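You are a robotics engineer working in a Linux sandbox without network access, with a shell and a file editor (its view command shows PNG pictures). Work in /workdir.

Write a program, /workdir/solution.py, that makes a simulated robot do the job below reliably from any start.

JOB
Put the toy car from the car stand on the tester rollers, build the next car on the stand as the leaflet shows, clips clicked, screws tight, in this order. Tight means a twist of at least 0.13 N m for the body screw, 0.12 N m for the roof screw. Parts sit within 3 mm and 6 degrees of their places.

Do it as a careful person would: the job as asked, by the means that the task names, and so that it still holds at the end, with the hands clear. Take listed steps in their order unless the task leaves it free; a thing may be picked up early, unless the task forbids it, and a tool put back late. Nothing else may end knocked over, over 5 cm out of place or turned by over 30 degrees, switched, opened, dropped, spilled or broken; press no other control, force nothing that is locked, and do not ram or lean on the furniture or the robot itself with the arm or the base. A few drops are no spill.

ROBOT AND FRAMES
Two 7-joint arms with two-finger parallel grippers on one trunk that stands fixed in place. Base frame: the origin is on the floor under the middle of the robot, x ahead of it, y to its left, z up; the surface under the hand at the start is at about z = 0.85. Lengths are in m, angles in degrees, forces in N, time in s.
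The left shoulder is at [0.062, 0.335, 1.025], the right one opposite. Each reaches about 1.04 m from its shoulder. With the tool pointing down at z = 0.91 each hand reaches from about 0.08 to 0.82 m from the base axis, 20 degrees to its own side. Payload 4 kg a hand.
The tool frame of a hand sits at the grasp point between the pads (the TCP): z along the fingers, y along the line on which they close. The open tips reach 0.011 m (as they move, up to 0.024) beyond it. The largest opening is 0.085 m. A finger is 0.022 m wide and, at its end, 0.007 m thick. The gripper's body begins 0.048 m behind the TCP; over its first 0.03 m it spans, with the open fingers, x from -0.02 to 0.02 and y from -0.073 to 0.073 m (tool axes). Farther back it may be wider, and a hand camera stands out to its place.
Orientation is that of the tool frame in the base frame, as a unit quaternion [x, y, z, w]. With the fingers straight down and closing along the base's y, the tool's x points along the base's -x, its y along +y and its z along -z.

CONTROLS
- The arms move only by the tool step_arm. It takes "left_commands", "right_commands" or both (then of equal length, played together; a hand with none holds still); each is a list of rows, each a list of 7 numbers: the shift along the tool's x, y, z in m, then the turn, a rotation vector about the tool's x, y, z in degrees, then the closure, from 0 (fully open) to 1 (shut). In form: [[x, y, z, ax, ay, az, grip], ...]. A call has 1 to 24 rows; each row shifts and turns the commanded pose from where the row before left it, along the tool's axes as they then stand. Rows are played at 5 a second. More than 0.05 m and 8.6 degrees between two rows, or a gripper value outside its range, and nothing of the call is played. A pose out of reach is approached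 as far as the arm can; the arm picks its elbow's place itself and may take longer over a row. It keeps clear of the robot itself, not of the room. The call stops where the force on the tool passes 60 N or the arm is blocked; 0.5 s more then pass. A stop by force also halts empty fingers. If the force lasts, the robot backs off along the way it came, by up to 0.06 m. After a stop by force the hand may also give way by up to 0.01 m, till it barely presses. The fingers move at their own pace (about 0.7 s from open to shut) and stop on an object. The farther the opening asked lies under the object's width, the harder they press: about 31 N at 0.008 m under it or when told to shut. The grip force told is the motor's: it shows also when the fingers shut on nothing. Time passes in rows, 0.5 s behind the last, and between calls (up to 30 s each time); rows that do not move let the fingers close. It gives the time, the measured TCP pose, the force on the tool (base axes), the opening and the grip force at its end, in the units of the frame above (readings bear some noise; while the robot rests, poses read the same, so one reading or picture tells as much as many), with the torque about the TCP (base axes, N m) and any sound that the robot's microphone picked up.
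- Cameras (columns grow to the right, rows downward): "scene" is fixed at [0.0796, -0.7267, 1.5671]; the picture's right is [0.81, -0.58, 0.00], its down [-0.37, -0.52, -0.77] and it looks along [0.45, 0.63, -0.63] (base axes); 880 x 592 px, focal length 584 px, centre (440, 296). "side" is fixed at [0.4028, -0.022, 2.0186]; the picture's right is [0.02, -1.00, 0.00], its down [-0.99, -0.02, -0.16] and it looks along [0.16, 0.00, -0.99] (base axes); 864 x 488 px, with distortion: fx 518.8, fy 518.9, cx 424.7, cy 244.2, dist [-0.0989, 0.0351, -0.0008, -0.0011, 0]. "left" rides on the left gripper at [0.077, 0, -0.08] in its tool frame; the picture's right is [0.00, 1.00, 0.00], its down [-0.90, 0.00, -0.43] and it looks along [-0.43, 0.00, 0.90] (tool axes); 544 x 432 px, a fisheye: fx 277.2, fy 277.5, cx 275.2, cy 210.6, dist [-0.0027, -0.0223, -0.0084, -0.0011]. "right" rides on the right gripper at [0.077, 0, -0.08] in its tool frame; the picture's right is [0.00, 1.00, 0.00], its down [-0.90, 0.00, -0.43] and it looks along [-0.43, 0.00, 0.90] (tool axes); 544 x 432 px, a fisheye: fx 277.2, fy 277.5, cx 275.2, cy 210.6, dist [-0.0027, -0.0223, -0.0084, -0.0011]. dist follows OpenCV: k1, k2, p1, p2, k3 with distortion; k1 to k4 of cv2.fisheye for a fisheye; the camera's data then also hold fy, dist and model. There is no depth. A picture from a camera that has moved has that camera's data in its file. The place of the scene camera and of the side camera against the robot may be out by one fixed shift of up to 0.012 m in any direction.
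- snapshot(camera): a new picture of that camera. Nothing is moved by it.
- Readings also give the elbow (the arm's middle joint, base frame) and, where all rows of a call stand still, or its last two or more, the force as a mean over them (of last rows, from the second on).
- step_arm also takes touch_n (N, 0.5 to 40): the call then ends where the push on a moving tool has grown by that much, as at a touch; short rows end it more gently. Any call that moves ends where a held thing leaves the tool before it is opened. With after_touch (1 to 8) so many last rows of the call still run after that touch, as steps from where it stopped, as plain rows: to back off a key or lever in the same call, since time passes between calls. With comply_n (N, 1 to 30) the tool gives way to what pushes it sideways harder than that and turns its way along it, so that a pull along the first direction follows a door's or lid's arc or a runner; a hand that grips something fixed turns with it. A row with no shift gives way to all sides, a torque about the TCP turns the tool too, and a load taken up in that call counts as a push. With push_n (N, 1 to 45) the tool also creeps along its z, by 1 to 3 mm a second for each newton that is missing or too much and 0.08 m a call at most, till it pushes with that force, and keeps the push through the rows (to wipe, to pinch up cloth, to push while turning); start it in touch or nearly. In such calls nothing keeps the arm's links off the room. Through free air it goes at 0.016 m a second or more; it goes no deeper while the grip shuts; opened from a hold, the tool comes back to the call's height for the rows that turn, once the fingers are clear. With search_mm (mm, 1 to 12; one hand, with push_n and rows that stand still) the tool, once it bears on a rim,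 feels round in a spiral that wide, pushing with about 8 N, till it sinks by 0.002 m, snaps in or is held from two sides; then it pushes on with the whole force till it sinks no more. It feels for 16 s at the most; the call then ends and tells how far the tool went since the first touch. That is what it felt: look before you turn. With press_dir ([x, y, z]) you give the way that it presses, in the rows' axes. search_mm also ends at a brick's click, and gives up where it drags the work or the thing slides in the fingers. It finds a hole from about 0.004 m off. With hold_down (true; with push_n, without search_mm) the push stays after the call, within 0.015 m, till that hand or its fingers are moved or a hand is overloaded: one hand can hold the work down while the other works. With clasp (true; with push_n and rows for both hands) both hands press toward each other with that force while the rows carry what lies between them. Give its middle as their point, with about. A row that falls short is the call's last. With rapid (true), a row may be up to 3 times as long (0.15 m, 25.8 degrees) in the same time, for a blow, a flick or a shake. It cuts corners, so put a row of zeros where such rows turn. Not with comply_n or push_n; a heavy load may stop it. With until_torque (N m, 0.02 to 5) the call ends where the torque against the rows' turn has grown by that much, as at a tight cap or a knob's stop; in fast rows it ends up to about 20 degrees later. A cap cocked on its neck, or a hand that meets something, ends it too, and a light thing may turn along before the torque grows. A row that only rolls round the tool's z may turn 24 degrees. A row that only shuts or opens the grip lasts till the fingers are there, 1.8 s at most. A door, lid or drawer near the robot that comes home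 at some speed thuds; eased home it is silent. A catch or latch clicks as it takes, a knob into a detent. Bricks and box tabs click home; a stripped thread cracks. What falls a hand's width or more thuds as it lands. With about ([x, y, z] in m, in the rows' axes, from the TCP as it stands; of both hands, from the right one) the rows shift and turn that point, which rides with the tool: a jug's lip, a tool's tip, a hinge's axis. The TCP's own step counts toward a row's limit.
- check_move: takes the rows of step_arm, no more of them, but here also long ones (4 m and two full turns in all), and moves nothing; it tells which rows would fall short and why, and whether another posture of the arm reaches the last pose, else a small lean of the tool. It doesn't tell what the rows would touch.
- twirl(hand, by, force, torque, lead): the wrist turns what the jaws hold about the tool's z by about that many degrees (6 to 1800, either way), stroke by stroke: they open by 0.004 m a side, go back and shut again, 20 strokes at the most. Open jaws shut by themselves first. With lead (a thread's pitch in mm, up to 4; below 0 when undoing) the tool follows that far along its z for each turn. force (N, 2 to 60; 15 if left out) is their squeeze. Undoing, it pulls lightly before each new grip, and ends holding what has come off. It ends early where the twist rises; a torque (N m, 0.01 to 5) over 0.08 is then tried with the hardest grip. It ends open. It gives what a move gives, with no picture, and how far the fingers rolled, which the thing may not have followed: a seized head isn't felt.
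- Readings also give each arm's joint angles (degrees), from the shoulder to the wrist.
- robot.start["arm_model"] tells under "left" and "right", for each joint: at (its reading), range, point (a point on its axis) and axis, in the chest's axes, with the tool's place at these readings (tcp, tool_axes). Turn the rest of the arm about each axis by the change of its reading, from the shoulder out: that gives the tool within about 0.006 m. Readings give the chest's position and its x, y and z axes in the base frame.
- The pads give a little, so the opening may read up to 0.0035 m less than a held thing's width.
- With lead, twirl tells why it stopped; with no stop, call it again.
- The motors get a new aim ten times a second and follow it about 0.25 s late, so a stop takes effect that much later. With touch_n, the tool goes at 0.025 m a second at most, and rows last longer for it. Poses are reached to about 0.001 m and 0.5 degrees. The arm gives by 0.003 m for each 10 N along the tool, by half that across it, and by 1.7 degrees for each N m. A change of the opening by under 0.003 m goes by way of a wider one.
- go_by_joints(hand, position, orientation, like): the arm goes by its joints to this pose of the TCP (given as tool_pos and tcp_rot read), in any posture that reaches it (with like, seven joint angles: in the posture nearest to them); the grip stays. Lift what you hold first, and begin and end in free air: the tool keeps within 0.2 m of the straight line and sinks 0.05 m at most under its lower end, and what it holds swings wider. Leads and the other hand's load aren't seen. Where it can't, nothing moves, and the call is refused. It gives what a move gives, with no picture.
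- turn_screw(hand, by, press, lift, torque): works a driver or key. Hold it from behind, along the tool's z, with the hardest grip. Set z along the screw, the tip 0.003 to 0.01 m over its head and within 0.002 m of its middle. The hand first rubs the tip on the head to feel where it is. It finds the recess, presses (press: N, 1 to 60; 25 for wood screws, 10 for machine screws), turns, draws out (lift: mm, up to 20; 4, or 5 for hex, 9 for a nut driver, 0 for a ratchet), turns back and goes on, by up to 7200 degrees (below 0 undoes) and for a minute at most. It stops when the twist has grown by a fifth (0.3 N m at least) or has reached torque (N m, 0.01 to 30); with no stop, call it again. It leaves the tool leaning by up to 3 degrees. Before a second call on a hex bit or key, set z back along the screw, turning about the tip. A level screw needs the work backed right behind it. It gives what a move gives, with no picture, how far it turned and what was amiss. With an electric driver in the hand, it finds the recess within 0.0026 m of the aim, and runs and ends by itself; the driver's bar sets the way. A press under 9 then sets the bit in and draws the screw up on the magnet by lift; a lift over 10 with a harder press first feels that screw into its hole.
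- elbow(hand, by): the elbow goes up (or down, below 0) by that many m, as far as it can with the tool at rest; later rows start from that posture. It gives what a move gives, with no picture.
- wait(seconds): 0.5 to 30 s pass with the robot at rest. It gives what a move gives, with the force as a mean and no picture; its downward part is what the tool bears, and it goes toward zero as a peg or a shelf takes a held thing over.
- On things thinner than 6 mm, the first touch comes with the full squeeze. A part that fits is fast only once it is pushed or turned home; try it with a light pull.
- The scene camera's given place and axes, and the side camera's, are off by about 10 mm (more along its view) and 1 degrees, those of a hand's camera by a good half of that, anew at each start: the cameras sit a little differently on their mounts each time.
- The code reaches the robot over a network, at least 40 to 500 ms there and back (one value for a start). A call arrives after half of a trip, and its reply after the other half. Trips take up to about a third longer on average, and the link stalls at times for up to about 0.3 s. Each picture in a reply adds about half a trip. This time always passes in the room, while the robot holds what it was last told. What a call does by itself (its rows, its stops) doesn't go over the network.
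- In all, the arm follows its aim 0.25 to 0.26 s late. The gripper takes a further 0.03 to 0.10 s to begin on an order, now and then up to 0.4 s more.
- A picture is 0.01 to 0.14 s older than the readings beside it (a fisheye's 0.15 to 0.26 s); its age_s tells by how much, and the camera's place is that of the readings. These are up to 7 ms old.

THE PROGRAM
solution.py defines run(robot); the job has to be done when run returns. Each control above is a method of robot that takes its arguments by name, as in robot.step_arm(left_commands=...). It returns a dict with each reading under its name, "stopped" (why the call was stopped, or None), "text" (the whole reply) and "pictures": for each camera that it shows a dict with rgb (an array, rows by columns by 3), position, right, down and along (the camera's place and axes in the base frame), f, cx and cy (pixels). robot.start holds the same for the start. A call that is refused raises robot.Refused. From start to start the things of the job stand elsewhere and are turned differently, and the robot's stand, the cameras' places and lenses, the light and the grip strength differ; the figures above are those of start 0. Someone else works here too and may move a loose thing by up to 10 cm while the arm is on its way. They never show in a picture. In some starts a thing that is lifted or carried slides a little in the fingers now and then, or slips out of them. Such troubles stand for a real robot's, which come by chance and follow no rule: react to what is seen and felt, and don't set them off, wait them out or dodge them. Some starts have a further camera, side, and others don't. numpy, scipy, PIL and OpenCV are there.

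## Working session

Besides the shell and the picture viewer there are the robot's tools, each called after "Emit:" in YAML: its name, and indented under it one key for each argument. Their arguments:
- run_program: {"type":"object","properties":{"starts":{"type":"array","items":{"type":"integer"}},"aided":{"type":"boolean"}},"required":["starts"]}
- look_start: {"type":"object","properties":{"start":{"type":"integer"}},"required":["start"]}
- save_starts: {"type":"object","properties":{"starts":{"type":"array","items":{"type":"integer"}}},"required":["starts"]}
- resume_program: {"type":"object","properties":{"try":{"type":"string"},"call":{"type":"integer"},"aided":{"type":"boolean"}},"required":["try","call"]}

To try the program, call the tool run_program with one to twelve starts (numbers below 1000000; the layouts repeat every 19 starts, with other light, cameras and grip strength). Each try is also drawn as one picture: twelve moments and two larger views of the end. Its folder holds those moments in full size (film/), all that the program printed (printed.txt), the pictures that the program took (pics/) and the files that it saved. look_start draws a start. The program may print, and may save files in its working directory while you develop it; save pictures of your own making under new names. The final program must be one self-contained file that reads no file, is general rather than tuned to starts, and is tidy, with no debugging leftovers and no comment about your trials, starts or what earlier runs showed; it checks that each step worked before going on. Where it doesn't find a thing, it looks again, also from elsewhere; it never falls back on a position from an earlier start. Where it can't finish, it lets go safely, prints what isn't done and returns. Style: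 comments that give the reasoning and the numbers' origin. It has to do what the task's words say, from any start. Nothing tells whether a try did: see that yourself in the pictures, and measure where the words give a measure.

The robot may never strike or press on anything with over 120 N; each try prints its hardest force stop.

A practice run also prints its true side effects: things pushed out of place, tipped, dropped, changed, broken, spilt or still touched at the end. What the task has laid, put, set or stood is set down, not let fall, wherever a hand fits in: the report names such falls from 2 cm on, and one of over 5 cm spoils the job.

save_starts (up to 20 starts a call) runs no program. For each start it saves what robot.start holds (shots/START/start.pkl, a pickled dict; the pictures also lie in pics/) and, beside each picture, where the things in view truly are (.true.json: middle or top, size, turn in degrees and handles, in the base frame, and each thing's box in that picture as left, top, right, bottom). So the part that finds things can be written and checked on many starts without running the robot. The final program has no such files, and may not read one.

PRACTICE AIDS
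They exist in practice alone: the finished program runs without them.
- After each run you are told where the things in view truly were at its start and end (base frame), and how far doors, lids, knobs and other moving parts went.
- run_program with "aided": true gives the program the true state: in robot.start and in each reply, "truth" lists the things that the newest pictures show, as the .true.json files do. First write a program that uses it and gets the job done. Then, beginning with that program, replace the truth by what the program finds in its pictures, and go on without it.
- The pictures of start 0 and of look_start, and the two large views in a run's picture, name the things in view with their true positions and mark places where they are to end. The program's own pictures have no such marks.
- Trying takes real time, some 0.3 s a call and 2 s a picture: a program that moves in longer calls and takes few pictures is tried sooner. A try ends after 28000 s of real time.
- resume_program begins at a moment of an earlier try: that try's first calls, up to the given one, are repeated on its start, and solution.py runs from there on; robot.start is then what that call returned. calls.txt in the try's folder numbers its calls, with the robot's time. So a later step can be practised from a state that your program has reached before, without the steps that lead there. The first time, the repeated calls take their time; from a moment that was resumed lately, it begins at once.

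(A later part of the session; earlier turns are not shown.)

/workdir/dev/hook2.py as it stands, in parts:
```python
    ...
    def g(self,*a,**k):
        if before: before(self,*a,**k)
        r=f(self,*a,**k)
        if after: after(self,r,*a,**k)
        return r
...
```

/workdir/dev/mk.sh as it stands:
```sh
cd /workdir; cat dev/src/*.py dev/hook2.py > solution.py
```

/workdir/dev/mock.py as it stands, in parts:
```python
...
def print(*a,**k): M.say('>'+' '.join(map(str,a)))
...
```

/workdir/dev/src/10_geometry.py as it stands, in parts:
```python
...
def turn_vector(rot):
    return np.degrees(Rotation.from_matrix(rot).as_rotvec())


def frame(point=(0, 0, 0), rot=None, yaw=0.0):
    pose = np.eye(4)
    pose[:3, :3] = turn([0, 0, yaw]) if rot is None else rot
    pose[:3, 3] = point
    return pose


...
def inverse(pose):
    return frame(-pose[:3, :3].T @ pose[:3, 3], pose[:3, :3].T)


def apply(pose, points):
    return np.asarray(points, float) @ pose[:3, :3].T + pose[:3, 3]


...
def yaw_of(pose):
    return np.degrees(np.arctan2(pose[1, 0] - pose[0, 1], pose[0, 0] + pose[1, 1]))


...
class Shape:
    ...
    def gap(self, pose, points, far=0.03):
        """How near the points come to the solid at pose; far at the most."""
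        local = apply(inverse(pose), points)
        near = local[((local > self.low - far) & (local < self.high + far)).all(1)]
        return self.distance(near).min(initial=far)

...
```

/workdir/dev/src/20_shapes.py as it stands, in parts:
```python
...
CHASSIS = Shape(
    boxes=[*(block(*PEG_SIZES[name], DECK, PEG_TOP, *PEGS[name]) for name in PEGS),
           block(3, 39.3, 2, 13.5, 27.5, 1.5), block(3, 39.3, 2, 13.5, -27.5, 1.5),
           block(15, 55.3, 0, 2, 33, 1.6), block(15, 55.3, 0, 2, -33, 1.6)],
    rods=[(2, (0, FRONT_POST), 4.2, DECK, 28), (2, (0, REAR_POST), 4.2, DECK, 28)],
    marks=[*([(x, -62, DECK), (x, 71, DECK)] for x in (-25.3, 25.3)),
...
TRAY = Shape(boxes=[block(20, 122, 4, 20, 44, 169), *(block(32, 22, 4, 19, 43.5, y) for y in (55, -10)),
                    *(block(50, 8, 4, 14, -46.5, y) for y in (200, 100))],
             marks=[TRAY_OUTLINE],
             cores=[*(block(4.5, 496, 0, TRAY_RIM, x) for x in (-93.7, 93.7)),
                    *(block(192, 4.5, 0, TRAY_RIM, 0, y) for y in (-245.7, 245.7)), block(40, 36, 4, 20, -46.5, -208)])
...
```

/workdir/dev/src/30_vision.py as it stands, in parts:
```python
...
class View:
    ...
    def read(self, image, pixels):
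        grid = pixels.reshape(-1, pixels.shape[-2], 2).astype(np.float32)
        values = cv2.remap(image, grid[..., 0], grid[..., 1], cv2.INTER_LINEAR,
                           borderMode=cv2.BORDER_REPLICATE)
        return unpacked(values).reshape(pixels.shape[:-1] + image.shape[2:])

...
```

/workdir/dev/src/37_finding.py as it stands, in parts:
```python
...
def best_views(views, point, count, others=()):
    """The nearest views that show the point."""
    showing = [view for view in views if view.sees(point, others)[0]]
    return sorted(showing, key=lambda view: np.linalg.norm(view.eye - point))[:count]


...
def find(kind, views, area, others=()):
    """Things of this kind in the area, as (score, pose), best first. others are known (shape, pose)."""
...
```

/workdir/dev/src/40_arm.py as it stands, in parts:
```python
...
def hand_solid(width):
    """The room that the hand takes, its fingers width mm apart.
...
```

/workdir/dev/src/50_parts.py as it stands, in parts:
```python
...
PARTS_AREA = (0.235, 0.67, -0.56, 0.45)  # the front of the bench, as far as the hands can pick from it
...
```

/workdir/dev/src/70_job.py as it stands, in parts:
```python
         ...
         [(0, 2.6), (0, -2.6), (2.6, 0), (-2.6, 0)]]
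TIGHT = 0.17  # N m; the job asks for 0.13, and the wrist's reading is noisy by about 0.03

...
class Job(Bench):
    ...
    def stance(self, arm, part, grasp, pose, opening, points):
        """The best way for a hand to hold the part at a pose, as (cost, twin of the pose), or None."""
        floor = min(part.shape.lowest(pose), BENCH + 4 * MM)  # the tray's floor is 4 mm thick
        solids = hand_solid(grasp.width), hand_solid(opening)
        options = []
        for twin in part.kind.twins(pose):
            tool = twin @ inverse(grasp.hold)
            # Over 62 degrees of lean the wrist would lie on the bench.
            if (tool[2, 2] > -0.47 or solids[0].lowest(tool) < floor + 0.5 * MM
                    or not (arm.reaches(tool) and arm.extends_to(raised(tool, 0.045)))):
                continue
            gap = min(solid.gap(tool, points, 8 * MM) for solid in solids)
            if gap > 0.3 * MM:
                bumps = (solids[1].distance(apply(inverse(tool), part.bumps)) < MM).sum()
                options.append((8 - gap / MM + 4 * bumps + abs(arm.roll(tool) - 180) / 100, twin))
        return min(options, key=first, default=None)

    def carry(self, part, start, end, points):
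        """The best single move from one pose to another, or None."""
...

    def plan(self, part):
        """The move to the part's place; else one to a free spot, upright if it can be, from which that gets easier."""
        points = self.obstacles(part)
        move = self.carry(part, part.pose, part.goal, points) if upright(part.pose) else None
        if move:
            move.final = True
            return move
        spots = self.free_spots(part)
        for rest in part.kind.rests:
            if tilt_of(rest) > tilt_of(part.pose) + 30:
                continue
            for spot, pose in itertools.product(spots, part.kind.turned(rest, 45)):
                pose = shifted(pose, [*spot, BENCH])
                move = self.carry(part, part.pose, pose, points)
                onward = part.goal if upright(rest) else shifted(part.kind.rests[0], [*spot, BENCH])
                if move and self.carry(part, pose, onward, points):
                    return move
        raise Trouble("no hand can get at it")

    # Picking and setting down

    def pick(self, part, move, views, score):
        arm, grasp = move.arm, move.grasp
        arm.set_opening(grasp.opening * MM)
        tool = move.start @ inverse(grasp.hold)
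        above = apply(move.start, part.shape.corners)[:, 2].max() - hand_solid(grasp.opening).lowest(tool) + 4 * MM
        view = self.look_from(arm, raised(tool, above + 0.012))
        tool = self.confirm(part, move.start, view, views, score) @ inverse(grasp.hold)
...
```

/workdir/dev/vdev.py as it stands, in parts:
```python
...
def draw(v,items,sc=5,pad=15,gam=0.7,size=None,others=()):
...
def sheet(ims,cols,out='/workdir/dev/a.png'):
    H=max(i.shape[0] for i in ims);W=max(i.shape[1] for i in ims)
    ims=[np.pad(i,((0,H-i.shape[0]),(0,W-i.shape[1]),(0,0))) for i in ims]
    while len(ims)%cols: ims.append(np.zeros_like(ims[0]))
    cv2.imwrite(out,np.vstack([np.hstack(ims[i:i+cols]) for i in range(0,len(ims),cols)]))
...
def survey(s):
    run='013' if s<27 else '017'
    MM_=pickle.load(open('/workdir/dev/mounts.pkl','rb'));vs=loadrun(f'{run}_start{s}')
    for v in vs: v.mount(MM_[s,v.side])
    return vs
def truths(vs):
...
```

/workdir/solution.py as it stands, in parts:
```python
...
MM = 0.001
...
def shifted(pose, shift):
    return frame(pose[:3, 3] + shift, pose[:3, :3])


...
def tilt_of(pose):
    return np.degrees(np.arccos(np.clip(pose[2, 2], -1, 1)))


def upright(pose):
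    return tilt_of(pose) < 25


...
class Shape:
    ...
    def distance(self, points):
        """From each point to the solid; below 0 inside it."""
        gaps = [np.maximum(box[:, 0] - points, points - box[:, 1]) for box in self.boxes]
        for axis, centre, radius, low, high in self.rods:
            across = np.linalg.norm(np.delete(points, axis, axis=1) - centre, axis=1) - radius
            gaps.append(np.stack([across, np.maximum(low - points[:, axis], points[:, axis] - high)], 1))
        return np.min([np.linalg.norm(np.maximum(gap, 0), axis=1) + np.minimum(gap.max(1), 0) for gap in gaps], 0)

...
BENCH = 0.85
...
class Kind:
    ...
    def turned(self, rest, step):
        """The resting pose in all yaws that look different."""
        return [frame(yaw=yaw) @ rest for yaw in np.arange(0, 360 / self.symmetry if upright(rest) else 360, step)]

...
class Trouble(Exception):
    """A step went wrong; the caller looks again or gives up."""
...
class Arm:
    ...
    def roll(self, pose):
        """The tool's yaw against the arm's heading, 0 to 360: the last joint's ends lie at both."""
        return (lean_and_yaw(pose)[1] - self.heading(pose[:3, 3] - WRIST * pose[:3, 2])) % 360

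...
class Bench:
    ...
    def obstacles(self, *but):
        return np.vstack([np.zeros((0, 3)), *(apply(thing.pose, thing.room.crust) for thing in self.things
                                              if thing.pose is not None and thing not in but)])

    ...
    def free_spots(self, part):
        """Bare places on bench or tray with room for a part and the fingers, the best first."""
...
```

```bash
cd /workdir; cat dev/vdev.py | tail -32; cat > dev/t12.py <<'EOF'
exec(open('/workdir/dev/vdev.py').read())
class R: start={s+k:v for s in('left','right') for k,v in(('_tool_pos',[0,0,1]),('_tcp_rot',[0,1,0,0]))}
J=Job(R);ims=[]
for s in (22,26,30,33,34,37):
    V=survey(s);tr=truths(V);c=tr['toy car'][0];tray=frame([c[0,3]-.191,c[1,3]-.357,.85])
    f=find(J.chassis.kind,V,PARTS_AREA)[0];P=f[1]
    print(s,f'{f[0]:.2f}',(P[:3,3]-tray[:3,3])*1000,round(yaw_of(P),1),turn_vector(P[:3,:3]@frame(yaw=-yaw_of(P))[:3,:3]),'truth',(tr['chassis'][0][:3,3]-tray[:3,3])*1000)
    pts=apply(tray,TRAY.crust)
    print('  ',[round(min(hand_solid(w).gap(P@inverse(g.hold),pts) for w in (g.width,g.opening))*1000,1) for g in J.chassis.grasps])
    v=best_views(V,P[:3,3],1)[0];ims.append(draw(v,[(CHASSIS,P),(TRAY,tray)],size=520))
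sheet(ims,3)
EOF
python3 dev/t12.py
```

```text
    H=max(i.shape[0] for i in ims);W=max(i.shape[1] for i in ims)
    ims=[np.pad(i,((0,H-i.shape[0]),(0,W-i.shape[1]),(0,0))) for i in ims]
    while len(ims)%cols: ims.append(np.zeros_like(ims[0]))
    cv2.imwrite(out,np.vstack([np.hstack(ims[i:i+cols]) for i in range(0,len(ims),cols)]))
def pp(T): return f'{T[:3,3]*1000} yaw {yaw_of(T):.2f} tilt {tilt_of(T):.2f}'
def loadrun(run,side=None):
    out=[]
    for f in sorted(glob.glob(f'/workdir/runs/{run}/v*.pkl')):
        d=pickle.load(open(f,'rb'))
        if side and d['side']!=side: continue
        v=View(d['pic'],d['pose'][0],d['width'],d['mount']);v.side=d['side'];v.truth=d['truth'];v.file=f;out.append(v)
    return out
def pm(M): return f'{CAMERA[:3,:3]@M[:3,3]*1000} {turn_vector(M[:3,:3])}'
def survey(s):
    run='013' if s<27 else '017'
    MM_=pickle.load(open('/workdir/dev/mounts.pkl','rb'));vs=loadrun(f'{run}_start{s}')
    for v in vs: v.mount(MM_[s,v.side])
    return vs
def truths(vs):
    out={}
    for v in vs:
        t=v.truth
        if not t: continue
        for x in (t['things'] if isinstance(t,dict) else t):
            c=x.get('centre',x.get('top'));out[x['name'],tuple(c)]=x
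    res={}
    for (n,c),x in out.items():
        res.setdefault(n,[]).append(frame([c[0],c[1],x['foot_top_z'][0] if 'foot_top_z' in x else c[2]],yaw=x.get('yaw',0)))
    return res
def nearest(vs,T,n=6,shape=None):
    c=T[:3,3]+[0,0,0.01];ok=[v for v in vs if v.sees(c)[0]]
    return sorted(ok,key=lambda v:np.linalg.norm(v.eye-c))[:n]
22 0.53 [-26.18 201.06  13.65] -167.3 [ 0.8 -0.6 -0. ] truth [-26. 201.  13.]
   [np.float64(2.7), np.float64(5.1), np.float64(2.9), np.float64(2.7), np.float64(2.9), np.float64(5.1)]
26 0.43 [-76.1  262.02   8.18] 145.7 [-3.16 -2.6  -0.  ] truth [-77. 263.  -2.]
   [np.float64(1.6), np.float64(3.2), np.float64(2.3), np.float64(1.6), np.float64(2.3), np.float64(3.2)]
30 0.56 [-96.53 142.6   11.74] -11.9 [ 0.13 -5.25 -0.  ] truth [-97. 143.   8.]
   [np.float64(21.2), np.float64(22.2), np.float64(21.3), np.float64(21.2), np.float64(21.3), np.float64(22.2)]
33 0.57 [-44.03 273.41   8.89] 2.2 [-5.54  0.23 -0.  ] truth [-44. 275.   0.]
   [np.float64(15.5), np.float64(16.7), np.float64(15.6), np.float64(15.5), np.float64(15.6), np.float64(16.7)]
34 0.54 [-39.18 216.73  12.78] -25.3 [-2.64 -0.13  0.  ] truth [-39. 218.   9.]
   [np.float64(3.3), np.float64(3.4), np.float64(5.4), np.float64(3.3), np.float64(5.4), np.float64(3.4)]
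37 0.55 [ 34.07 346.47  -1.32] 146.9 [ 0.12  0.34 -0.  ] truth [ 34. 346.   0.]
   [np.float64(30.0), np.float64(30.0), np.float64(30.0), np.float64(30.0), np.float64(30.0), np.float64(30.0)]
```

```bash
cd /workdir; python3 - <<'EOF'
p='/workdir/dev/src/70_job.py';s=open(p).read()
a=s[s.index('    def plan(self, part):'):s.index('    # Picking and setting down')]
b='''    def moves(self, part):
        """The move to the part's place; then those to a free spot, upright if it can be, from which that gets easier."""
        points = self.obstacles(part)
        move = self.carry(part, part.pose, part.goal, points) if upright(part.pose) else None
        if move:
            move.final = True
            yield move
        spots = self.free_spots(part)
        for rest in part.kind.rests:
            if tilt_of(rest) > tilt_of(part.pose) + 30:
                continue
            for spot, pose in itertools.product(spots, part.kind.turned(rest, 45)):
                pose = shifted(pose, [*spot, BENCH])
                goal = part.goal if upright(rest) else shifted(part.kind.rests[0], [*spot, BENCH])
                move = self.carry(part, part.pose, pose, points)
                onward = move and self.carry(part, pose, goal, points)
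                if onward and onward.cost < CRAMPED:
                    yield move

    def plan(self, part):
        """The first move with room for the fingers; failing that, the least cramped one."""
        cramped = []
        for move in self.moves(part):
            if move.cost < CRAMPED:
                return move
            cramped.append(move)
        if not cramped:
            raise Trouble("no hand can get at it")
        return min(cramped, key=lambda move: move.cost)

'''
s=s.replace(a,b)
a='''            if gap > 0.3 * MM:
                bumps = (solids[1].distance(apply(inverse(tool), part.bumps)) < MM).sum()
                options.append((8 - gap / MM + 4 * bumps + abs(arm.roll(tool) - 180) / 100, twin))
'''
b='''            if gap > -2.5 * MM:
                bumps = (solids[1].distance(apply(inverse(tool), part.bumps)) < MM).sum()
                cost = 8 - gap / MM + 4 * bumps + abs(arm.roll(tool) - 180) / 100
                options.append((cost + CRAMPED * (gap < 0.3 * MM), twin))
'''
assert a in s;s=s.replace(a,b)
s=s.replace('''TIGHT = 0.17''','''CRAMPED = 100  # the added cost of a grasp in which a finger may brush something
TIGHT = 0.17''')
open(p,'w').write(s)
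EOF
export OPENBLAS_NUM_THREADS=1; (python3 dev/mock.py 26 27 35 22:1 > /tmp/m1.txt 2>&1 & python3 dev/mock.py 20:2 21:3 23:4 > /tmp/m2.txt 2>&1; wait); cat /tmp/m1.txt /tmp/m2.txt | cut -c1-620; sh dev/mk.sh; python3 -c "import ast;ast.parse(open('solution.py').read())"; python3 -m pyflakes solution.py 2>/dev/null | head
```

```text
== 26 clock 250 calls 75 cpu 15: >chassis: no hand can get at it | >not done: chassis, motor axle, front axle, horn, ballast ring, left seat, right seat, dashboard, body, front body screw, rear body screw, roof, roof screw, centring the new car
== 27 clock 1011 calls 310 cpu 25: rear body screw:l g15 c17 relay->[546. 314.] t90 3s | rear body screw:l g6 c10 relay->[546. 291.] t0 1s | >all done
== 35 clock 1004 calls 306 cpu 30: horn:l g7 c25 relay->[436. 131.] t0 3s | right seat:r g3 c1 relay->[436. 131.] t0 1s | dashboard:r g4 c9 0s | >all done
== 22:1 clock 1096 calls 323 cpu 41: chassis:l g5 c6 0s | [trouble left seat -> [315.9   95.01] tilt 0] | [trouble right seat -> [385.25  39.22] tilt 90] | >right seat: no hand can get at it | right seat:l g21 c122 relay->[516. 259.] t90 7s | [trouble right seat -> [356.18  87.04] tilt 90] | >right seat: it is no longer where it was seen | right seat:l g28 c18 relay->[516. 241.] t0 1s | >all done
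== 20:2 clock 1715 calls 512 cpu 60: [trouble horn -> [503.83 228.12] tilt 90] | horn:l g8 c10 relay->[391. -54.] t90 3s | horn:l g7 c23 relay->[ 396. -189.] t0 1s | [trouble left seat -> [ 388.86 -154.28] tilt 90] | >left seat: it is no longer where it was seen | left seat:l g9 c118 relay->[419. -61.] t90 8s | left seat:r g10 c14 relay->[526. 241.] t0 1s | left seat:l g4 c9 0s | [trouble right seat -> [ 282.59 -264.94] tilt 0] | [trouble right seat -> [ 326.79 -197.09] tilt 90] | >right seat: it is no longer where it was seen | right seat:r g8 c10 relay->[406. -66.] t90 3s | right seat:l g10 c14 relay->[526. 241
== 21:3 clock 1531 calls 458 cpu 70: [trouble horn -> [276.    92.39] tilt 90] | horn:r g11 c11 relay->[392. 237.] t90 5s | [trouble horn -> [390.96 263.85] tilt 90] | horn:r g11 c9 relay->[392. 237.] t90 5s | horn:r g13 c10 relay->[386. 231.] t0 1s | [trouble horn -> [360.64 275.33] tilt 0] | [trouble horn -> [395.36 224.35] tilt 0] | >horn: it is no longer where it was seen | [trouble left seat -> [339.51 -52.57] tilt 90] | left seat:l g23 c10 relay->[386. 249.] t90 7s | [trouble left seat -> [323.65 204.16] tilt 90] | left seat:l g11 c10 relay->[386. 249.] t90 2s | left seat:l g10 c11 relay->[386. 231.] t0 1s 
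== 23:4 clock 521 calls 149 cpu 39: horn:l g4 c22 0s | [trouble horn -> [424.74 -43.35] tilt 0] | >horn: it is no longer where it was seen | [trouble horn -> [ 496.53 -122.57] tilt 90] | [trouble horn -> [ 506.82 -149.01] tilt 90] | >horn: no hand can get at it | >not done: horn, ballast ring, left seat, right seat, dashboard, body, front body screw, rear body screw, roof, roof screw, centring the new car
```

Emit:
run_program:
  starts: [50,51,52,53,54,55,56,57]
  aided: true

```text
start 50: the program ran to its end; ended at 1692 s after 694 calls; force stops 0; side effects: none; picture: runs/020_start50/film.png
truly, at the start (base frame, m): toy car middle [0.637, 0.142, 0.915], turned -35.0 degrees; tester rollers top [0.835, -0.165, 0.899], turned -90.0 degrees; chassis middle [0.399, -0.065, 0.878], turned 0.0 degrees; ballast weight middle [0.321, -0.032, 0.858], turned 32.0 degrees; body shell middle [0.491, -0.365, 0.88], turned 0.0 degrees; front axle middle [0.489, -0.16, 0.878], turned 0.0 degrees; motor axle middle [0.489, -0.225, 0.879], turned 0.0 degrees; dashboard middle [0.318, -0.406, 0.867], turned -64.0 degrees; horn unit middle [0.329, -0.255, 0.858], turned 75.0 degrees; bucket seat middle [0.514, -0.013, 0.871], turned 92.0 degrees; bucket seat middle [0.331, -0.203, 0.867], turned 34.0 degrees; roof panel middle [0.399, -0.423, 0.869], turned 0.0 degrees; body screw middle [0.499, 0.089, 0.864], turned 127.0 degrees; body screw middle [0.463, 0.014, 0.868], turned -88.0 degrees; roof screw middle [0.52, 0.171, 0.864], turned 69.0 degrees; front right wheel middle [0.579, 0.123, 0.897], turned to -0.0 degrees (shut 0.0, open 360.0)
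truly, at the end (base frame, m): toy car middle [0.835, -0.165, 0.934], turned -90.0 degrees; tester rollers top [0.835, -0.165, 0.899], turned -90.0 degrees; chassis middle [0.639, 0.143, 0.902], turned -34.0 degrees; ballast weight middle [0.622, 0.119, 0.9], turned -58.0 degrees; body shell middle [0.491, -0.365, 0.88], turned 0.0 degrees; front axle middle [0.611, 0.103, 0.902], turned 146.0 degrees; motor axle middle [0.665, 0.182, 0.903], turned -34.0 degrees; dashboard middle [0.318, -0.406, 0.867], turned -64.0 degrees; horn unit middle [0.639, 0.144, 0.901], turned 146.0 degrees; bucket seat middle [0.661, 0.151, 0.91], turned -34.0 degrees; bucket seat middle [0.14, -0.094, 0.056], turned 89.0 degrees; roof panel middle [0.399, -0.423, 0.869], turned 0.0 degrees; body screw middle [0.499, 0.089, 0.864], turned 127.0 degrees; body screw middle [0.463, 0.014, 0.868], turned -88.0 degrees; roof screw middle [0.52, 0.171, 0.864], turned 69.0 degrees; front left wheel middle [0.423, 0.675, 0.878], turned to 0.1 degrees (shut 0.0, open 360.0)
truly, parts that move: front right wheel turns from 0 (shut) to 360 (open) degrees: -0 at the start, -0 to -0 on the way, -0 at the end; rear right wheel turns from 0 (shut) to 360 (open) degrees: -0 at the start, -0 to -0 on the way, -0 at the end; front axle right wheel turns from 0 (shut) to 360 (open) degrees: 0 at the start, -2.5 to 0 on the way, -2.5 at the end; front axle left wheel turns from 0 (shut) to 360 (open) degrees: 0 at the start, -0.1 to 0 on the way, -0.1 at the end; front left wheel turns from 0 (shut) to 360 (open) degrees: 0.1 at the start, 0.1 to 0.1 on the way, 0.1 at the end; motor axle right wheel turns from 0 (shut) to 360 (open) degrees: 0 at the start, 0 to 0 on the way, -0 at the end; direction switch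 slides from -5 (shut) to 5 (open) mm: -5 at the start, -5 to -5 on the way, -5 at the end; motor axle left wheel turns from 0 (shut) to 360 (open) degrees: -0 at the start, -0 to -0 on the way, -0 at the end
old car: it slipped out of the fingers
right seat: it slipped out of the fingers
right seat: it was not found
right seat: it was not found
right seat: it was not found
right seat: it was not found
right seat: it was not found
right seat: it was not found
right seat: it was not found
not done: right seat, dashboard, body, front body screw, rear body screw, roof, roof screw, centring the new car

start 51: the program ran to its end; ended at 2681 s after 1194 calls; force stops 0; side effects: none; picture: runs/020_start51/film.png
truly, at the start (base frame, m): toy car middle [0.637, 0.292, 0.915], turned -35.0 degrees; tester rollers top [0.835, -0.015, 0.899], turned -90.0 degrees; chassis middle [0.399, 0.085, 0.878], turned 0.0 degrees; ballast weight middle [0.437, 0.295, 0.858], turned 51.0 degrees; body shell middle [0.491, -0.215, 0.88], turned 0.0 degrees; front axle middle [0.489, -0.01, 0.878], turned 0.0 degrees; motor axle middle [0.489, -0.075, 0.879], turned 0.0 degrees; dashboard middle [0.315, -0.279, 0.867], turned -92.0 degrees; horn unit middle [0.337, -0.07, 0.858], turned 85.0 degrees; bucket seat middle [0.379, -0.195, 0.871], turned -22.0 degrees; bucket seat middle [0.313, -0.194, 0.867], turned -21.0 degrees; roof panel middle [0.399, -0.273, 0.869], turned 0.0 degrees; body screw middle [0.383, -0.034, 0.868], turned 23.0 degrees; body screw middle [0.532, 0.108, 0.868], turned -113.0 degrees; roof screw middle [0.315, -0.017, 0.864], turned -36.0 degrees; motor axle right wheel middle [0.452, -0.071, 0.873], turned to 0.0 degrees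 (shut 0.0, open 360.0)
truly, at the end (base frame, m): toy car middle [0.835, -0.017, 0.934], turned -90.0 degrees; tester rollers top [0.835, -0.015, 0.899], turned -90.0 degrees; chassis middle [0.638, 0.292, 0.902], turned -40.0 degrees; body shell middle [0.638, 0.293, 0.916], turned -40.0 degrees; front axle middle [0.607, 0.255, 0.902], turned 141.0 degrees; motor axle middle [0.668, 0.329, 0.903], turned -39.0 degrees; dashboard middle [0.631, 0.284, 0.91], turned -40.0 degrees; horn unit middle [0.638, 0.293, 0.901], turned 140.0 degrees; bucket seat middle [0.66, 0.298, 0.91], turned -39.0 degrees; bucket seat middle [0.639, 0.316, 0.91], turned -40.0 degrees; roof panel middle [0.399, -0.273, 0.869], turned 0.0 degrees; body screw middle [0.619, 0.27, 0.925], turned 158.0 degrees; body screw middle [0.528, 0.108, 0.868], turned -105.0 degrees; roof screw middle [0.315, -0.017, 0.864], turned -36.0 degrees; lot card middle [0.445, -0.505, 0.85], turned -86.0 degrees; front left wheel middle [0.423, 0.825, 0.878], turned to 0.1 degrees (shut 0.0, open 360.0)
truly, parts that move: motor axle right wheel turns from 0 (shut) to 360 (open) degrees: 0 at the start, -0.1 to 1.9 on the way, 1.9 at the end; front right wheel turns from 0 (shut) to 360 (open) degrees: -0 at the start, -0 to -0 on the way, -0 at the end; front axle right wheel turns from 0 (shut) to 360 (open) degrees: 0 at the start, -1.9 to 0.2 on the way, -1.9 at the end; motor axle left wheel turns from 0 (shut) to 360 (open) degrees: 0 at the start, -0.1 to 0 on the way, -0.1 at the end; front axle left wheel turns from 0 (shut) to 360 (open) degrees: 0 at the start, -2 to 0 on the way, -2 at the end; direction switch slides from -5 (shut) to 5 (open) mm: -5 at the start, -5 to -5 on the way, -5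 at the end; top drawer slides from 0 (shut) to 380 (open) mm: 0 at the start, 0 to 0 on the way, 0 at the end; front left wheel turns from 0 (shut) to 360 (open) degrees: 0.1 at the start, 0.1 to 0.1 on the way, 0.1 at the end
horn: a finger came down on something
horn: a finger came down on something
horn: a finger came down on something
horn: a finger came down on something
horn: a finger came down on something
rear body screw: it did not go in
rear body screw: it did not go in
rear body screw: it did not go in
rear body screw: it did not go in
rear body screw: it did not go in
rear body screw: it did not go in
rear body screw: it did not go in
rear body screw: it did not go in
not done: rear body screw, roof, roof screw, centring the new car

start 52: the program ran to its end; ended at 1412 s after 475 calls; force stops 0; side effects: none; picture: runs/020_start52/film.png
truly, at the start (base frame, m): toy car middle [0.637, 0.292, 0.915], turned -35.0 degrees; tester rollers top [0.835, -0.015, 0.899], turned -90.0 degrees; chassis middle [0.402, 0.21, 0.873], turned 3.0 degrees; ballast weight middle [0.392, -0.139, 0.862], turned -23.0 degrees; body shell middle [0.491, -0.215, 0.88], turned 0.0 degrees; front axle middle [0.489, -0.01, 0.878], turned 0.0 degrees; motor axle middle [0.489, -0.075, 0.879], turned 0.0 degrees; dashboard middle [0.404, -0.346, 0.867], turned -137.0 degrees; horn unit middle [0.472, 0.204, 0.858], turned -143.0 degrees; bucket seat middle [0.376, -0.097, 0.871], turned -46.0 degrees; bucket seat middle [0.333, 0.042, 0.867], turned -17.0 degrees; roof panel middle [0.399, -0.273, 0.869], turned 0.0 degrees; body screw middle [0.342, 0.007, 0.864], turned 145.0 degrees; body screw middle [0.33, -0.134, 0.864], turned 168.0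 degrees; roof screw middle [0.548, 0.01, 0.864], turned -171.0 degrees; motor axle right wheel middle [0.452, -0.071, 0.873], turned to 0.0 degrees (shut 0.0, open 360.0)
truly, at the end (base frame, m): toy car middle [0.835, -0.015, 0.934], turned -90.0 degrees; tester rollers top [0.835, -0.015, 0.899], turned -90.0 degrees; chassis middle [0.637, 0.291, 0.902], turned -38.0 degrees; ballast weight middle [0.618, 0.267, 0.9], turned -110.0 degrees; body shell middle [0.637, 0.291, 0.916], turned -38.0 degrees; front axle middle [0.607, 0.252, 0.902], turned 143.0 degrees; motor axle middle [0.665, 0.328, 0.903], turned -37.0 degrees; dashboard middle [0.63, 0.282, 0.91], turned -38.0 degrees; horn unit middle [0.637, 0.291, 0.901], turned 142.0 degrees; bucket seat middle [0.637, 0.314, 0.91], turned -38.0 degrees; bucket seat middle [0.659, 0.297, 0.91], turned -37.0 degrees; roof panel middle [0.648, 0.305, 0.941], turned -39.0 degrees; body screw middle [0.619, 0.267, 0.925], turned -138.0 degrees; body screw middle [0.677, 0.342, 0.925], turned -144.0 degrees; roof screw middle [0.652, 0.31, 0.942], turned -1.0 degrees; lot card middle [0.445, -0.505, 0.85], turned -86.0 degrees
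truly, parts that move: motor axle right wheel turns from 0 (shut) to 360 (open) degrees: 0 at the start, -0.7 to 0.6 on the way, -0.7 at the end; front right wheel turns from 0 (shut) to 360 (open) degrees: -0 at the start, -0 to -0 on the way, -0 at the end; front axle right wheel turns from 0 (shut) to 360 (open) degrees: 0 at the start, -0.8 to 0 on the way, -0.8 at the end; motor axle left wheel turns from 0 (shut) to 360 (open) degrees: 0 at the start, -0.6 to 0.6 on the way, -0.6 at the end; front axle left wheel turns from 0 (shut) to 360 (open) degrees: 0 at the start, -0.3 to 0.3 on the way, -0.3 at the end; direction switch slides from -5 (shut) to 5 (open) mm: -5 at the start, -5 to -5 on the way, -5 at the end; top drawer slides from 0 (shut) to 380 (open) mm: 0 at the start, 0 to 0 on the way, 0 at the end; start button slides from 0 (shut) to 3 (open) mm: -0 at the start, -0 to -0 on the way, -0 at the end
old car: it is no longer where it was seen
all done

start 53: the program ran to its end; ended at 1356 s after 476 calls; force stops 0; side effects: none; picture: runs/020_start53/film.png
truly, at the start (base frame, m): toy car middle [0.587, 0.192, 0.915], turned -35.0 degrees; tester rollers top [0.785, -0.115, 0.899], turned -90.0 degrees; chassis middle [0.357, 0.053, 0.878], turned -25.0 degrees; ballast weight middle [0.334, -0.265, 0.862], turned -28.0 degrees; body shell middle [0.441, -0.315, 0.88], turned 0.0 degrees; front axle middle [0.439, -0.11, 0.878], turned 0.0 degrees; motor axle middle [0.439, -0.175, 0.879], turned 0.0 degrees; dashboard middle [0.336, -0.211, 0.871], turned 77.0 degrees; horn unit middle [0.26, -0.114, 0.858], turned -74.0 degrees; bucket seat middle [0.326, -0.127, 0.871], turned 159.0 degrees; bucket seat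 middle [0.27, -0.433, 0.867], turned 160.0 degrees; roof panel middle [0.349, -0.373, 0.869], turned 0.0 degrees; body screw middle [0.5, 0.046, 0.864], turned 36.0 degrees; body screw middle [0.374, -0.169, 0.868], turned 59.0 degrees; roof screw middle [0.479, -0.042, 0.868], turned -114.0 degrees; front right wheel middle [0.529, 0.173, 0.897], turned to -0.0 degrees (shut 0.0, open 360.0)
truly, at the end (base frame, m): toy car middle [0.785, -0.116, 0.934], turned -90.0 degrees; tester rollers top [0.785, -0.115, 0.899], turned -90.0 degrees; chassis middle [0.587, 0.192, 0.902], turned -35.0 degrees; ballast weight middle [0.57, 0.167, 0.9], turned 84.0 degrees; body shell middle [0.588, 0.192, 0.916], turned -35.0 degrees; front axle middle [0.56, 0.152, 0.902], turned 146.0 degrees; motor axle middle [0.614, 0.231, 0.903], turned -34.0 degrees; dashboard middle [0.582, 0.183, 0.91], turned -36.0 degrees; horn unit middle [0.588, 0.193, 0.901], turned -35.0 degrees; bucket seat middle [0.587, 0.215, 0.91], turned -35.0 degrees; bucket seat middle [0.609, 0.2, 0.91], turned -35.0 degrees; roof panel middle [0.598, 0.207, 0.941], turned -35.0 degrees; body screw middle [0.571, 0.168, 0.925], turned -39.0 degrees; body screw middle [0.625, 0.246, 0.925], turned 176.0 degrees; roof screw middle [0.602, 0.212, 0.942], turned 44.0 degrees; lot card middle [0.395, -0.605, 0.85], turned -86.0 degrees
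truly, parts that move: front right wheel turns from 0 (shut) to 360 (open) degrees: -0 at the start, -0 to -0 on the way, -0 at the end; front axle left wheel turns from 0 (shut) to 360 (open) degrees: 0 at the start, 0 to 0 on the way, -0 at the end; front axle right wheel turns from 0 (shut) to 360 (open) degrees: 0 at the start, -0.7 to 0.3 on the way, -0.7 at the end; direction switch slides from -5 (shut) to 5 (open) mm: -5 at the start, -5 to -5 on the way, -5 at the end; motor axle right wheel turns from 0 (shut) to 360 (open) degrees: 0 at the start, 0 to 0.9 on the way, 0.1 at the end; start button slides from 0 (shut) to 3 (open) mm: -0 at the start, -0 to -0 on the way, -0 at the end; motor axle left wheel turns from 0 (shut) to 360 (open) degrees: -0 at the start, -0 to 0.9 on the way, 0.2 at the end; top drawer slides from 0 (shut) to 380 (open) mm: 0 at the start, 0 to 0 on the way, 0 at the end
all done

start 54: the program ran to its end; ended at 1370 s after 480 calls; force stops 0; side effects: none; picture: runs/020_start54/film.png
truly, at the start (base frame, m): toy car middle [0.587, 0.192, 0.915], turned -35.0 degrees; tester rollers top [0.785, -0.115, 0.899], turned -90.0 degrees; chassis middle [0.349, -0.015, 0.878], turned 0.0 degrees; ballast weight middle [0.337, -0.176, 0.862], turned 51.0 degrees; body shell middle [0.441, -0.315, 0.88], turned 0.0 degrees; front axle middle [0.439, -0.11, 0.878], turned 0.0 degrees; motor axle middle [0.439, -0.175, 0.879], turned 0.0 degrees; dashboard middle [0.365, -0.253, 0.871], turned -26.0 degrees; horn unit middle [0.284, -0.245, 0.858], turned -124.0 degrees; bucket seat middle [0.463, -0.019, 0.871], turned -102.0 degrees; bucket seat middle [0.263, -0.41, 0.867], turned -108.0 degrees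; roof panel middle [0.349, -0.373, 0.869], turned 0.0 degrees; body screw middle [0.496, -0.088, 0.864], turned -107.0 degrees; body screw middle [0.266, 0.05, 0.864], turned -164.0 degrees; roof screw middle [0.464, 0.179, 0.864], turned 38.0 degrees; direction switch middle [0.615, -0.265, 1.039], slid to -0.005 (shut -0.005, open 0.005)
truly, at the end (base frame, m): toy car middle [0.785, -0.115, 0.934], turned -90.0 degrees; tester rollers top [0.785, -0.115, 0.899], turned -90.0 degrees; chassis middle [0.587, 0.191, 0.902], turned -35.0 degrees; ballast weight middle [0.569, 0.167, 0.9], turned -49.0 degrees; body shell middle [0.588, 0.191, 0.916], turned -35.0 degrees; front axle middle [0.559, 0.151, 0.902], turned 145.0 degrees; motor axle middle [0.614, 0.23, 0.903], turned -34.0 degrees; dashboard middle [0.581, 0.183, 0.91], turned -35.0 degrees; horn unit middle [0.587, 0.192, 0.901], turned -35.0 degrees; bucket seat middle [0.609, 0.199, 0.91], turned -36.0 degrees; bucket seat middle [0.587, 0.214, 0.91], turned -35.0 degrees; roof panel middle [0.598, 0.206, 0.941], turned -36.0 degrees; body screw middle [0.57, 0.167, 0.925], turned -178.0 degrees; body screw middle [0.625, 0.245, 0.925], turned -50.0 degrees; roof screw middle [0.601, 0.211, 0.942], turned -148.0 degrees; lot card middle [0.395, -0.605, 0.85], turned -86.0 degrees
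truly, parts that move: direction switch slides from -5 (shut) to 5 (open) mm: -5 at the start, -5 to -5 on the way, -5 at the end; front right wheel turns from 0 (shut) to 360 (open) degrees: -0 at the start, -0 to -0 on the way, -0 at the end; front axle left wheel turns from 0 (shut) to 360 (open) degrees: 0 at the start, -1.5 to 0 on the way, -1.1 at the end; front axle right wheel turns from 0 (shut) to 360 (open) degrees: 0 at the start, -2.1 to 0 on the way, -2.1 at the end; motor axle right wheel turns from 0 (shut) to 360 (open) degrees: 0 at the start, 0 to 1.4 on the way, 1.3 at the end; start button slides from 0 (shut) to 3 (open) mm: -0 at the start, -0 to -0 on the way, -0 at the end; motor axle left wheel turns from 0 (shut) to 360 (open) degrees: 0 at the start, 0 to 1.9 on the way, 1.7 at the end; top drawer slides from 0 (shut) to 380 (open) mm: 0 at the start, 0 to 0 on the way, 0 at the end
all done

start 55: the program ran to its end; ended at 1233 s after 453 calls; force stops 0; side effects: none; picture: runs/020_start55/film.png
truly, at the start (base frame, m): toy car middle [0.587, 0.242, 0.915], turned -35.0 degrees; tester rollers top [0.785, -0.065, 0.899], turned -90.0 degrees; chassis middle [0.349, 0.035, 0.878], turned 0.0 degrees; ballast weight middle [0.424, 0.121, 0.862], turned -111.0 degrees; body shell middle [0.441, -0.265, 0.88], turned 0.0 degrees; front axle middle [0.439, -0.06, 0.878], turned 0.0 degrees; motor axle middle [0.439, -0.125, 0.879], turned 0.0 degrees; dashboard middle [0.347, -0.197, 0.871], turned 77.0 degrees; horn unit middle [0.279, -0.316, 0.858], turned 17.0 degrees; bucket seat middle [0.264, -0.114, 0.867], turned 96.0 degrees; bucket seat middle [0.284, -0.201, 0.867], turned -23.0 degrees;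 roof panel middle [0.349, -0.323, 0.869], turned 0.0 degrees; body screw middle [0.437, 0.219, 0.864], turned -136.0 degrees; body screw middle [0.269, -0.033, 0.864], turned 176.0 degrees; roof screw middle [0.363, -0.115, 0.868], turned -83.0 degrees; front axle right wheel middle [0.402, -0.06, 0.873], turned to 0.0 degrees (shut 0.0, open 360.0)
truly, at the end (base frame, m): toy car middle [0.785, -0.066, 0.934], turned -90.0 degrees; tester rollers top [0.785, -0.065, 0.899], turned -90.0 degrees; chassis middle [0.588, 0.243, 0.902], turned -34.0 degrees; ballast weight middle [0.571, 0.218, 0.9], turned -36.0 degrees; body shell middle [0.588, 0.243, 0.916], turned -35.0 degrees; front axle middle [0.56, 0.203, 0.902], turned 146.0 degrees; motor axle middle [0.614, 0.282, 0.903], turned -33.0 degrees; dashboard middle [0.582, 0.234, 0.91], turned -35.0 degrees; horn unit middle [0.588, 0.243, 0.901], turned -35.0 degrees; bucket seat middle [0.609, 0.251, 0.91], turned -35.0 degrees; bucket seat middle [0.587, 0.266, 0.91], turned -34.0 degrees; roof panel middle [0.598, 0.257, 0.941], turned -35.0 degrees; body screw middle [0.625, 0.297, 0.925], turned -77.0 degrees; body screw middle [0.571, 0.219, 0.925], turned -26.0 degrees; roof screw middle [0.602, 0.263, 0.942], turned 117.0 degrees; lot card middle [0.395, -0.555, 0.85], turned -86.0 degrees
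truly, parts that move: front axle right wheel turns from 0 (shut) to 360 (open) degrees: 0 at the start, -1.3 to 0 on the way, -1.2 at the end; front right wheel turns from 0 (shut) to 360 (open) degrees: -0 at the start, -0 to -0 on the way, -0 at the end; front axle left wheel turns from 0 (shut) to 360 (open) degrees: 0 at the start, -0.7 to 0.1 on the way, -0.7 at the end; direction switch slides from -5 (shut) to 5 (open) mm: -5 at the start, -5 to -5 on the way, -5 at the end; motor axle right wheel turns from 0 (shut) to 360 (open) degrees: 0 at the start, -1.2 to 2.8 on the way, 2.3 at the end; motor axle left wheel turns from 0 (shut) to 360 (open) degrees: 0 at the start, -0.1 to 0.9 on the way, 0 at the end; start button slides from 0 (shut) to 3 (open) mm: -0 at the start, -0 to -0 on the way, -0 at the end; top drawer slides from 0 (shut) to 380 (open) mm: 0 at the start, 0 to 0 on the way, 0 at the end
all done

start 56: the program ran to its end; ended at 1607 s after 583 calls; force stops 0; side effects: none; picture: runs/020_start56/film.png
truly, at the start (base frame, m): toy car middle [0.587, 0.192, 0.915], turned -35.0 degrees; tester rollers top [0.785, -0.115, 0.899], turned -90.0 degrees; chassis middle [0.43, 0.181, 0.864], turned 147.0 degrees; ballast weight middle [0.284, -0.143, 0.858], turned 108.0 degrees; body shell middle [0.441, -0.315, 0.88], turned 0.0 degrees; front axle middle [0.439, -0.11, 0.878], turned 0.0 degrees; motor axle middle [0.439, -0.175, 0.879], turned 0.0 degrees; dashboard middle [0.282, -0.324, 0.867], turned 65.0 degrees; horn unit middle [0.392, 0.048, 0.862], turned -60.0 degrees; bucket seat middle [0.332, -0.044, 0.871], turned -114.0 degrees; bucket seat middle [0.338, -0.439, 0.867], turned -91.0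 degrees; roof panel middle [0.349, -0.372, 0.869], turned 0.0 degrees; body screw middle [0.483, -0.009, 0.868], turned -170.0 degrees; body screw middle [0.293, -0.004, 0.864], turned 161.0 degrees; roof screw middle [0.286, -0.244, 0.864], turned 86.0 degrees; direction switch middle [0.616, -0.265, 1.039], slid to -0.005 (shut -0.005, open 0.005)
truly, at the end (base frame, m): toy car middle [0.785, -0.115, 0.934], turned -90.0 degrees; tester rollers top [0.785, -0.115, 0.899], turned -90.0 degrees; chassis middle [0.587, 0.192, 0.902], turned -35.0 degrees; ballast weight middle [0.57, 0.168, 0.9], turned -11.0 degrees; body shell middle [0.588, 0.192, 0.916], turned -35.0 degrees; front axle middle [0.559, 0.152, 0.902], turned 145.0 degrees; motor axle middle [0.614, 0.231, 0.903], turned -36.0 degrees; dashboard middle [0.581, 0.184, 0.91], turned -35.0 degrees; horn unit middle [0.587, 0.193, 0.901], turned -35.0 degrees; bucket seat middle [0.587, 0.216, 0.91], turned -35.0 degrees; bucket seat middle [0.609, 0.2, 0.91], turned -35.0 degrees; roof panel middle [0.598, 0.207, 0.941], turned -35.0 degrees; body screw middle [0.57, 0.168, 0.925], turned -126.0 degrees; body screw middle [0.625, 0.246, 0.925], turned 65.0 degrees; roof screw middle [0.601, 0.212, 0.942], turned -60.0 degrees; lot card middle [0.395, -0.605, 0.85], turned -86.0 degrees
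truly, parts that move: direction switch slides from -5 (shut) to 5 (open) mm: -5 at the start, -5 to -5 on the way, -5 at the end; front right wheel turns from 0 (shut) to 360 (open) degrees: -0 at the start, -0 to -0 on the way, -0 at the end; front axle left wheel turns from 0 (shut) to 360 (open) degrees: -0 at the start, -0.2 to 0.2 on the way, -0.2 at the end; front axle right wheel turns from 0 (shut) to 360 (open) degrees: -0 at the start, -0.2 to 0.2 on the way, -0.2 at the end; motor axle right wheel turns from 0 (shut) to 360 (open) degrees: 0 at the start, -0.2 to 0.8 on the way, -0.2 at the end; start button slides from 0 (shut) to 3 (open) mm: -0 at the start, -0 to -0 on the way, -0 at the end; motor axle left wheel turns from 0 (shut) to 360 (open) degrees: 0 at the start, 0 to 0.8 on the way, 0.7 at the end; top drawer slides from 0 (shut) to 380 (open) mm: 0 at the start, 0 to 0 on the way, 0 at the end
ballast ring: it did not go in
body: it slipped out of the fingers
all done

start 57: the program ran to its end; ended at 1541 s after 610 calls; force stops 0; side effects: none; picture: runs/020_start57/film.png
truly, at the start (base frame, m): toy car middle [0.637, 0.192, 0.915], turned -35.0 degrees; tester rollers top [0.835, -0.115, 0.899], turned -90.0 degrees; chassis middle [0.399, -0.015, 0.878], turned 0.0 degrees; ballast weight middle [0.45, -0.439, 0.858], turned -114.0 degrees; body shell middle [0.491, -0.315, 0.88], turned 0.0 degrees; front axle middle [0.489, -0.11, 0.878], turned 0.0 degrees; motor axle middle [0.489, -0.175, 0.879], turned 0.0 degrees; dashboard middle [0.399, -0.311, 0.871], turned 0.0 degrees; horn unit middle [0.384, -0.129, 0.862], turned 122.0 degrees; bucket seat middle [0.333, -0.438, 0.867], turned 118.0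 degrees; bucket seat middle [0.33, -0.224, 0.867], turned -88.0 degrees; roof panel middle [0.399, -0.373, 0.869], turned 0.0 degrees; body screw middle [0.522, 0.258, 0.864], turned -124.0 degrees; body screw middle [0.311, -0.084, 0.864], turned 29.0 degrees; roof screw middle [0.532, -0.011, 0.868], turned 21.0 degrees; motor axle right wheel middle [0.452, -0.171, 0.873], turned to 0.0 degrees (shut 0.0, open 360.0)
truly, at the end (base frame, m): toy car middle [0.835, -0.115, 0.934], turned -90.0 degrees; tester rollers top [0.835, -0.115, 0.899], turned -90.0 degrees; chassis middle [0.637, 0.194, 0.902], turned -34.0 degrees; ballast weight middle [0.45, -0.439, 0.858], turned -114.0 degrees; body shell middle [0.491, -0.315, 0.88], turned 0.0 degrees; front axle middle [0.489, -0.109, 0.878], turned -4.0 degrees; motor axle middle [0.602, -0.013, 0.862], turned -51.0 degrees; dashboard middle [0.399, -0.311, 0.871], turned 0.0 degrees; horn unit middle [0.384, -0.129, 0.862], turned 122.0 degrees; bucket seat middle [0.333, -0.438, 0.867], turned 118.0 degrees; bucket seat middle [0.33, -0.224, 0.867], turned -88.0 degrees; roof panel middle [0.399, -0.373, 0.869], turned 0.0 degrees; body screw middle [0.522, 0.258, 0.864], turned -124.0 degrees; body screw middle [0.311, -0.084, 0.864], turned 29.0 degrees; roof screw middle [0.508, 0.012, 0.861], turned 169.0 degrees; lot card middle [0.445, -0.605, 0.85], turned -86.0 degrees
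truly, parts that move: motor axle right wheel turns from 0 (shut) to 360 (open) degrees: 0 at the start, -507.9 to 0.7 on the way, -507.9 at the end; front right wheel turns from 0 (shut) to 360 (open) degrees: -0 at the start, -0 to -0 on the way, -0 at the end; front axle right wheel turns from 0 (shut) to 360 (open) degrees: 0 at the start, 0 to 0.4 on the way, 0.4 at the end; front axle left wheel turns from 0 (shut) to 360 (open) degrees: 0 at the start, -38.2 to 0 on the way, -38.2 at the end; start button slides from 0 (shut) to 3 (open) mm: -0 at the start, -0 to -0 on the way, -0 at the end; direction switch slides from -5 (shut) to 5 (open) mm: -5 at the start, -5 to -5 on the way, -5 at the end; motor axle left wheel turns from 0 (shut) to 360 (open) degrees: -0 at the start, -302.6 to -0 on the way, -302.6 at the end
motor axle: it slipped out of the fingers
motor axle: it did not go in
motor axle: it did not go in
motor axle: it slipped out of the fingers
motor axle: the move was stopped: stopped in row 1 (left hand): the held thing left the tool; the commanded pose is now the measured one
motor axle: it was not found
motor axle: it was not found
motor axle: it was not found
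not done: motor axle, front axle, horn, ballast ring, left seat, right seat, dashboard, body, front body screw, rear body screw, roof, roof screw, centring the new car
```

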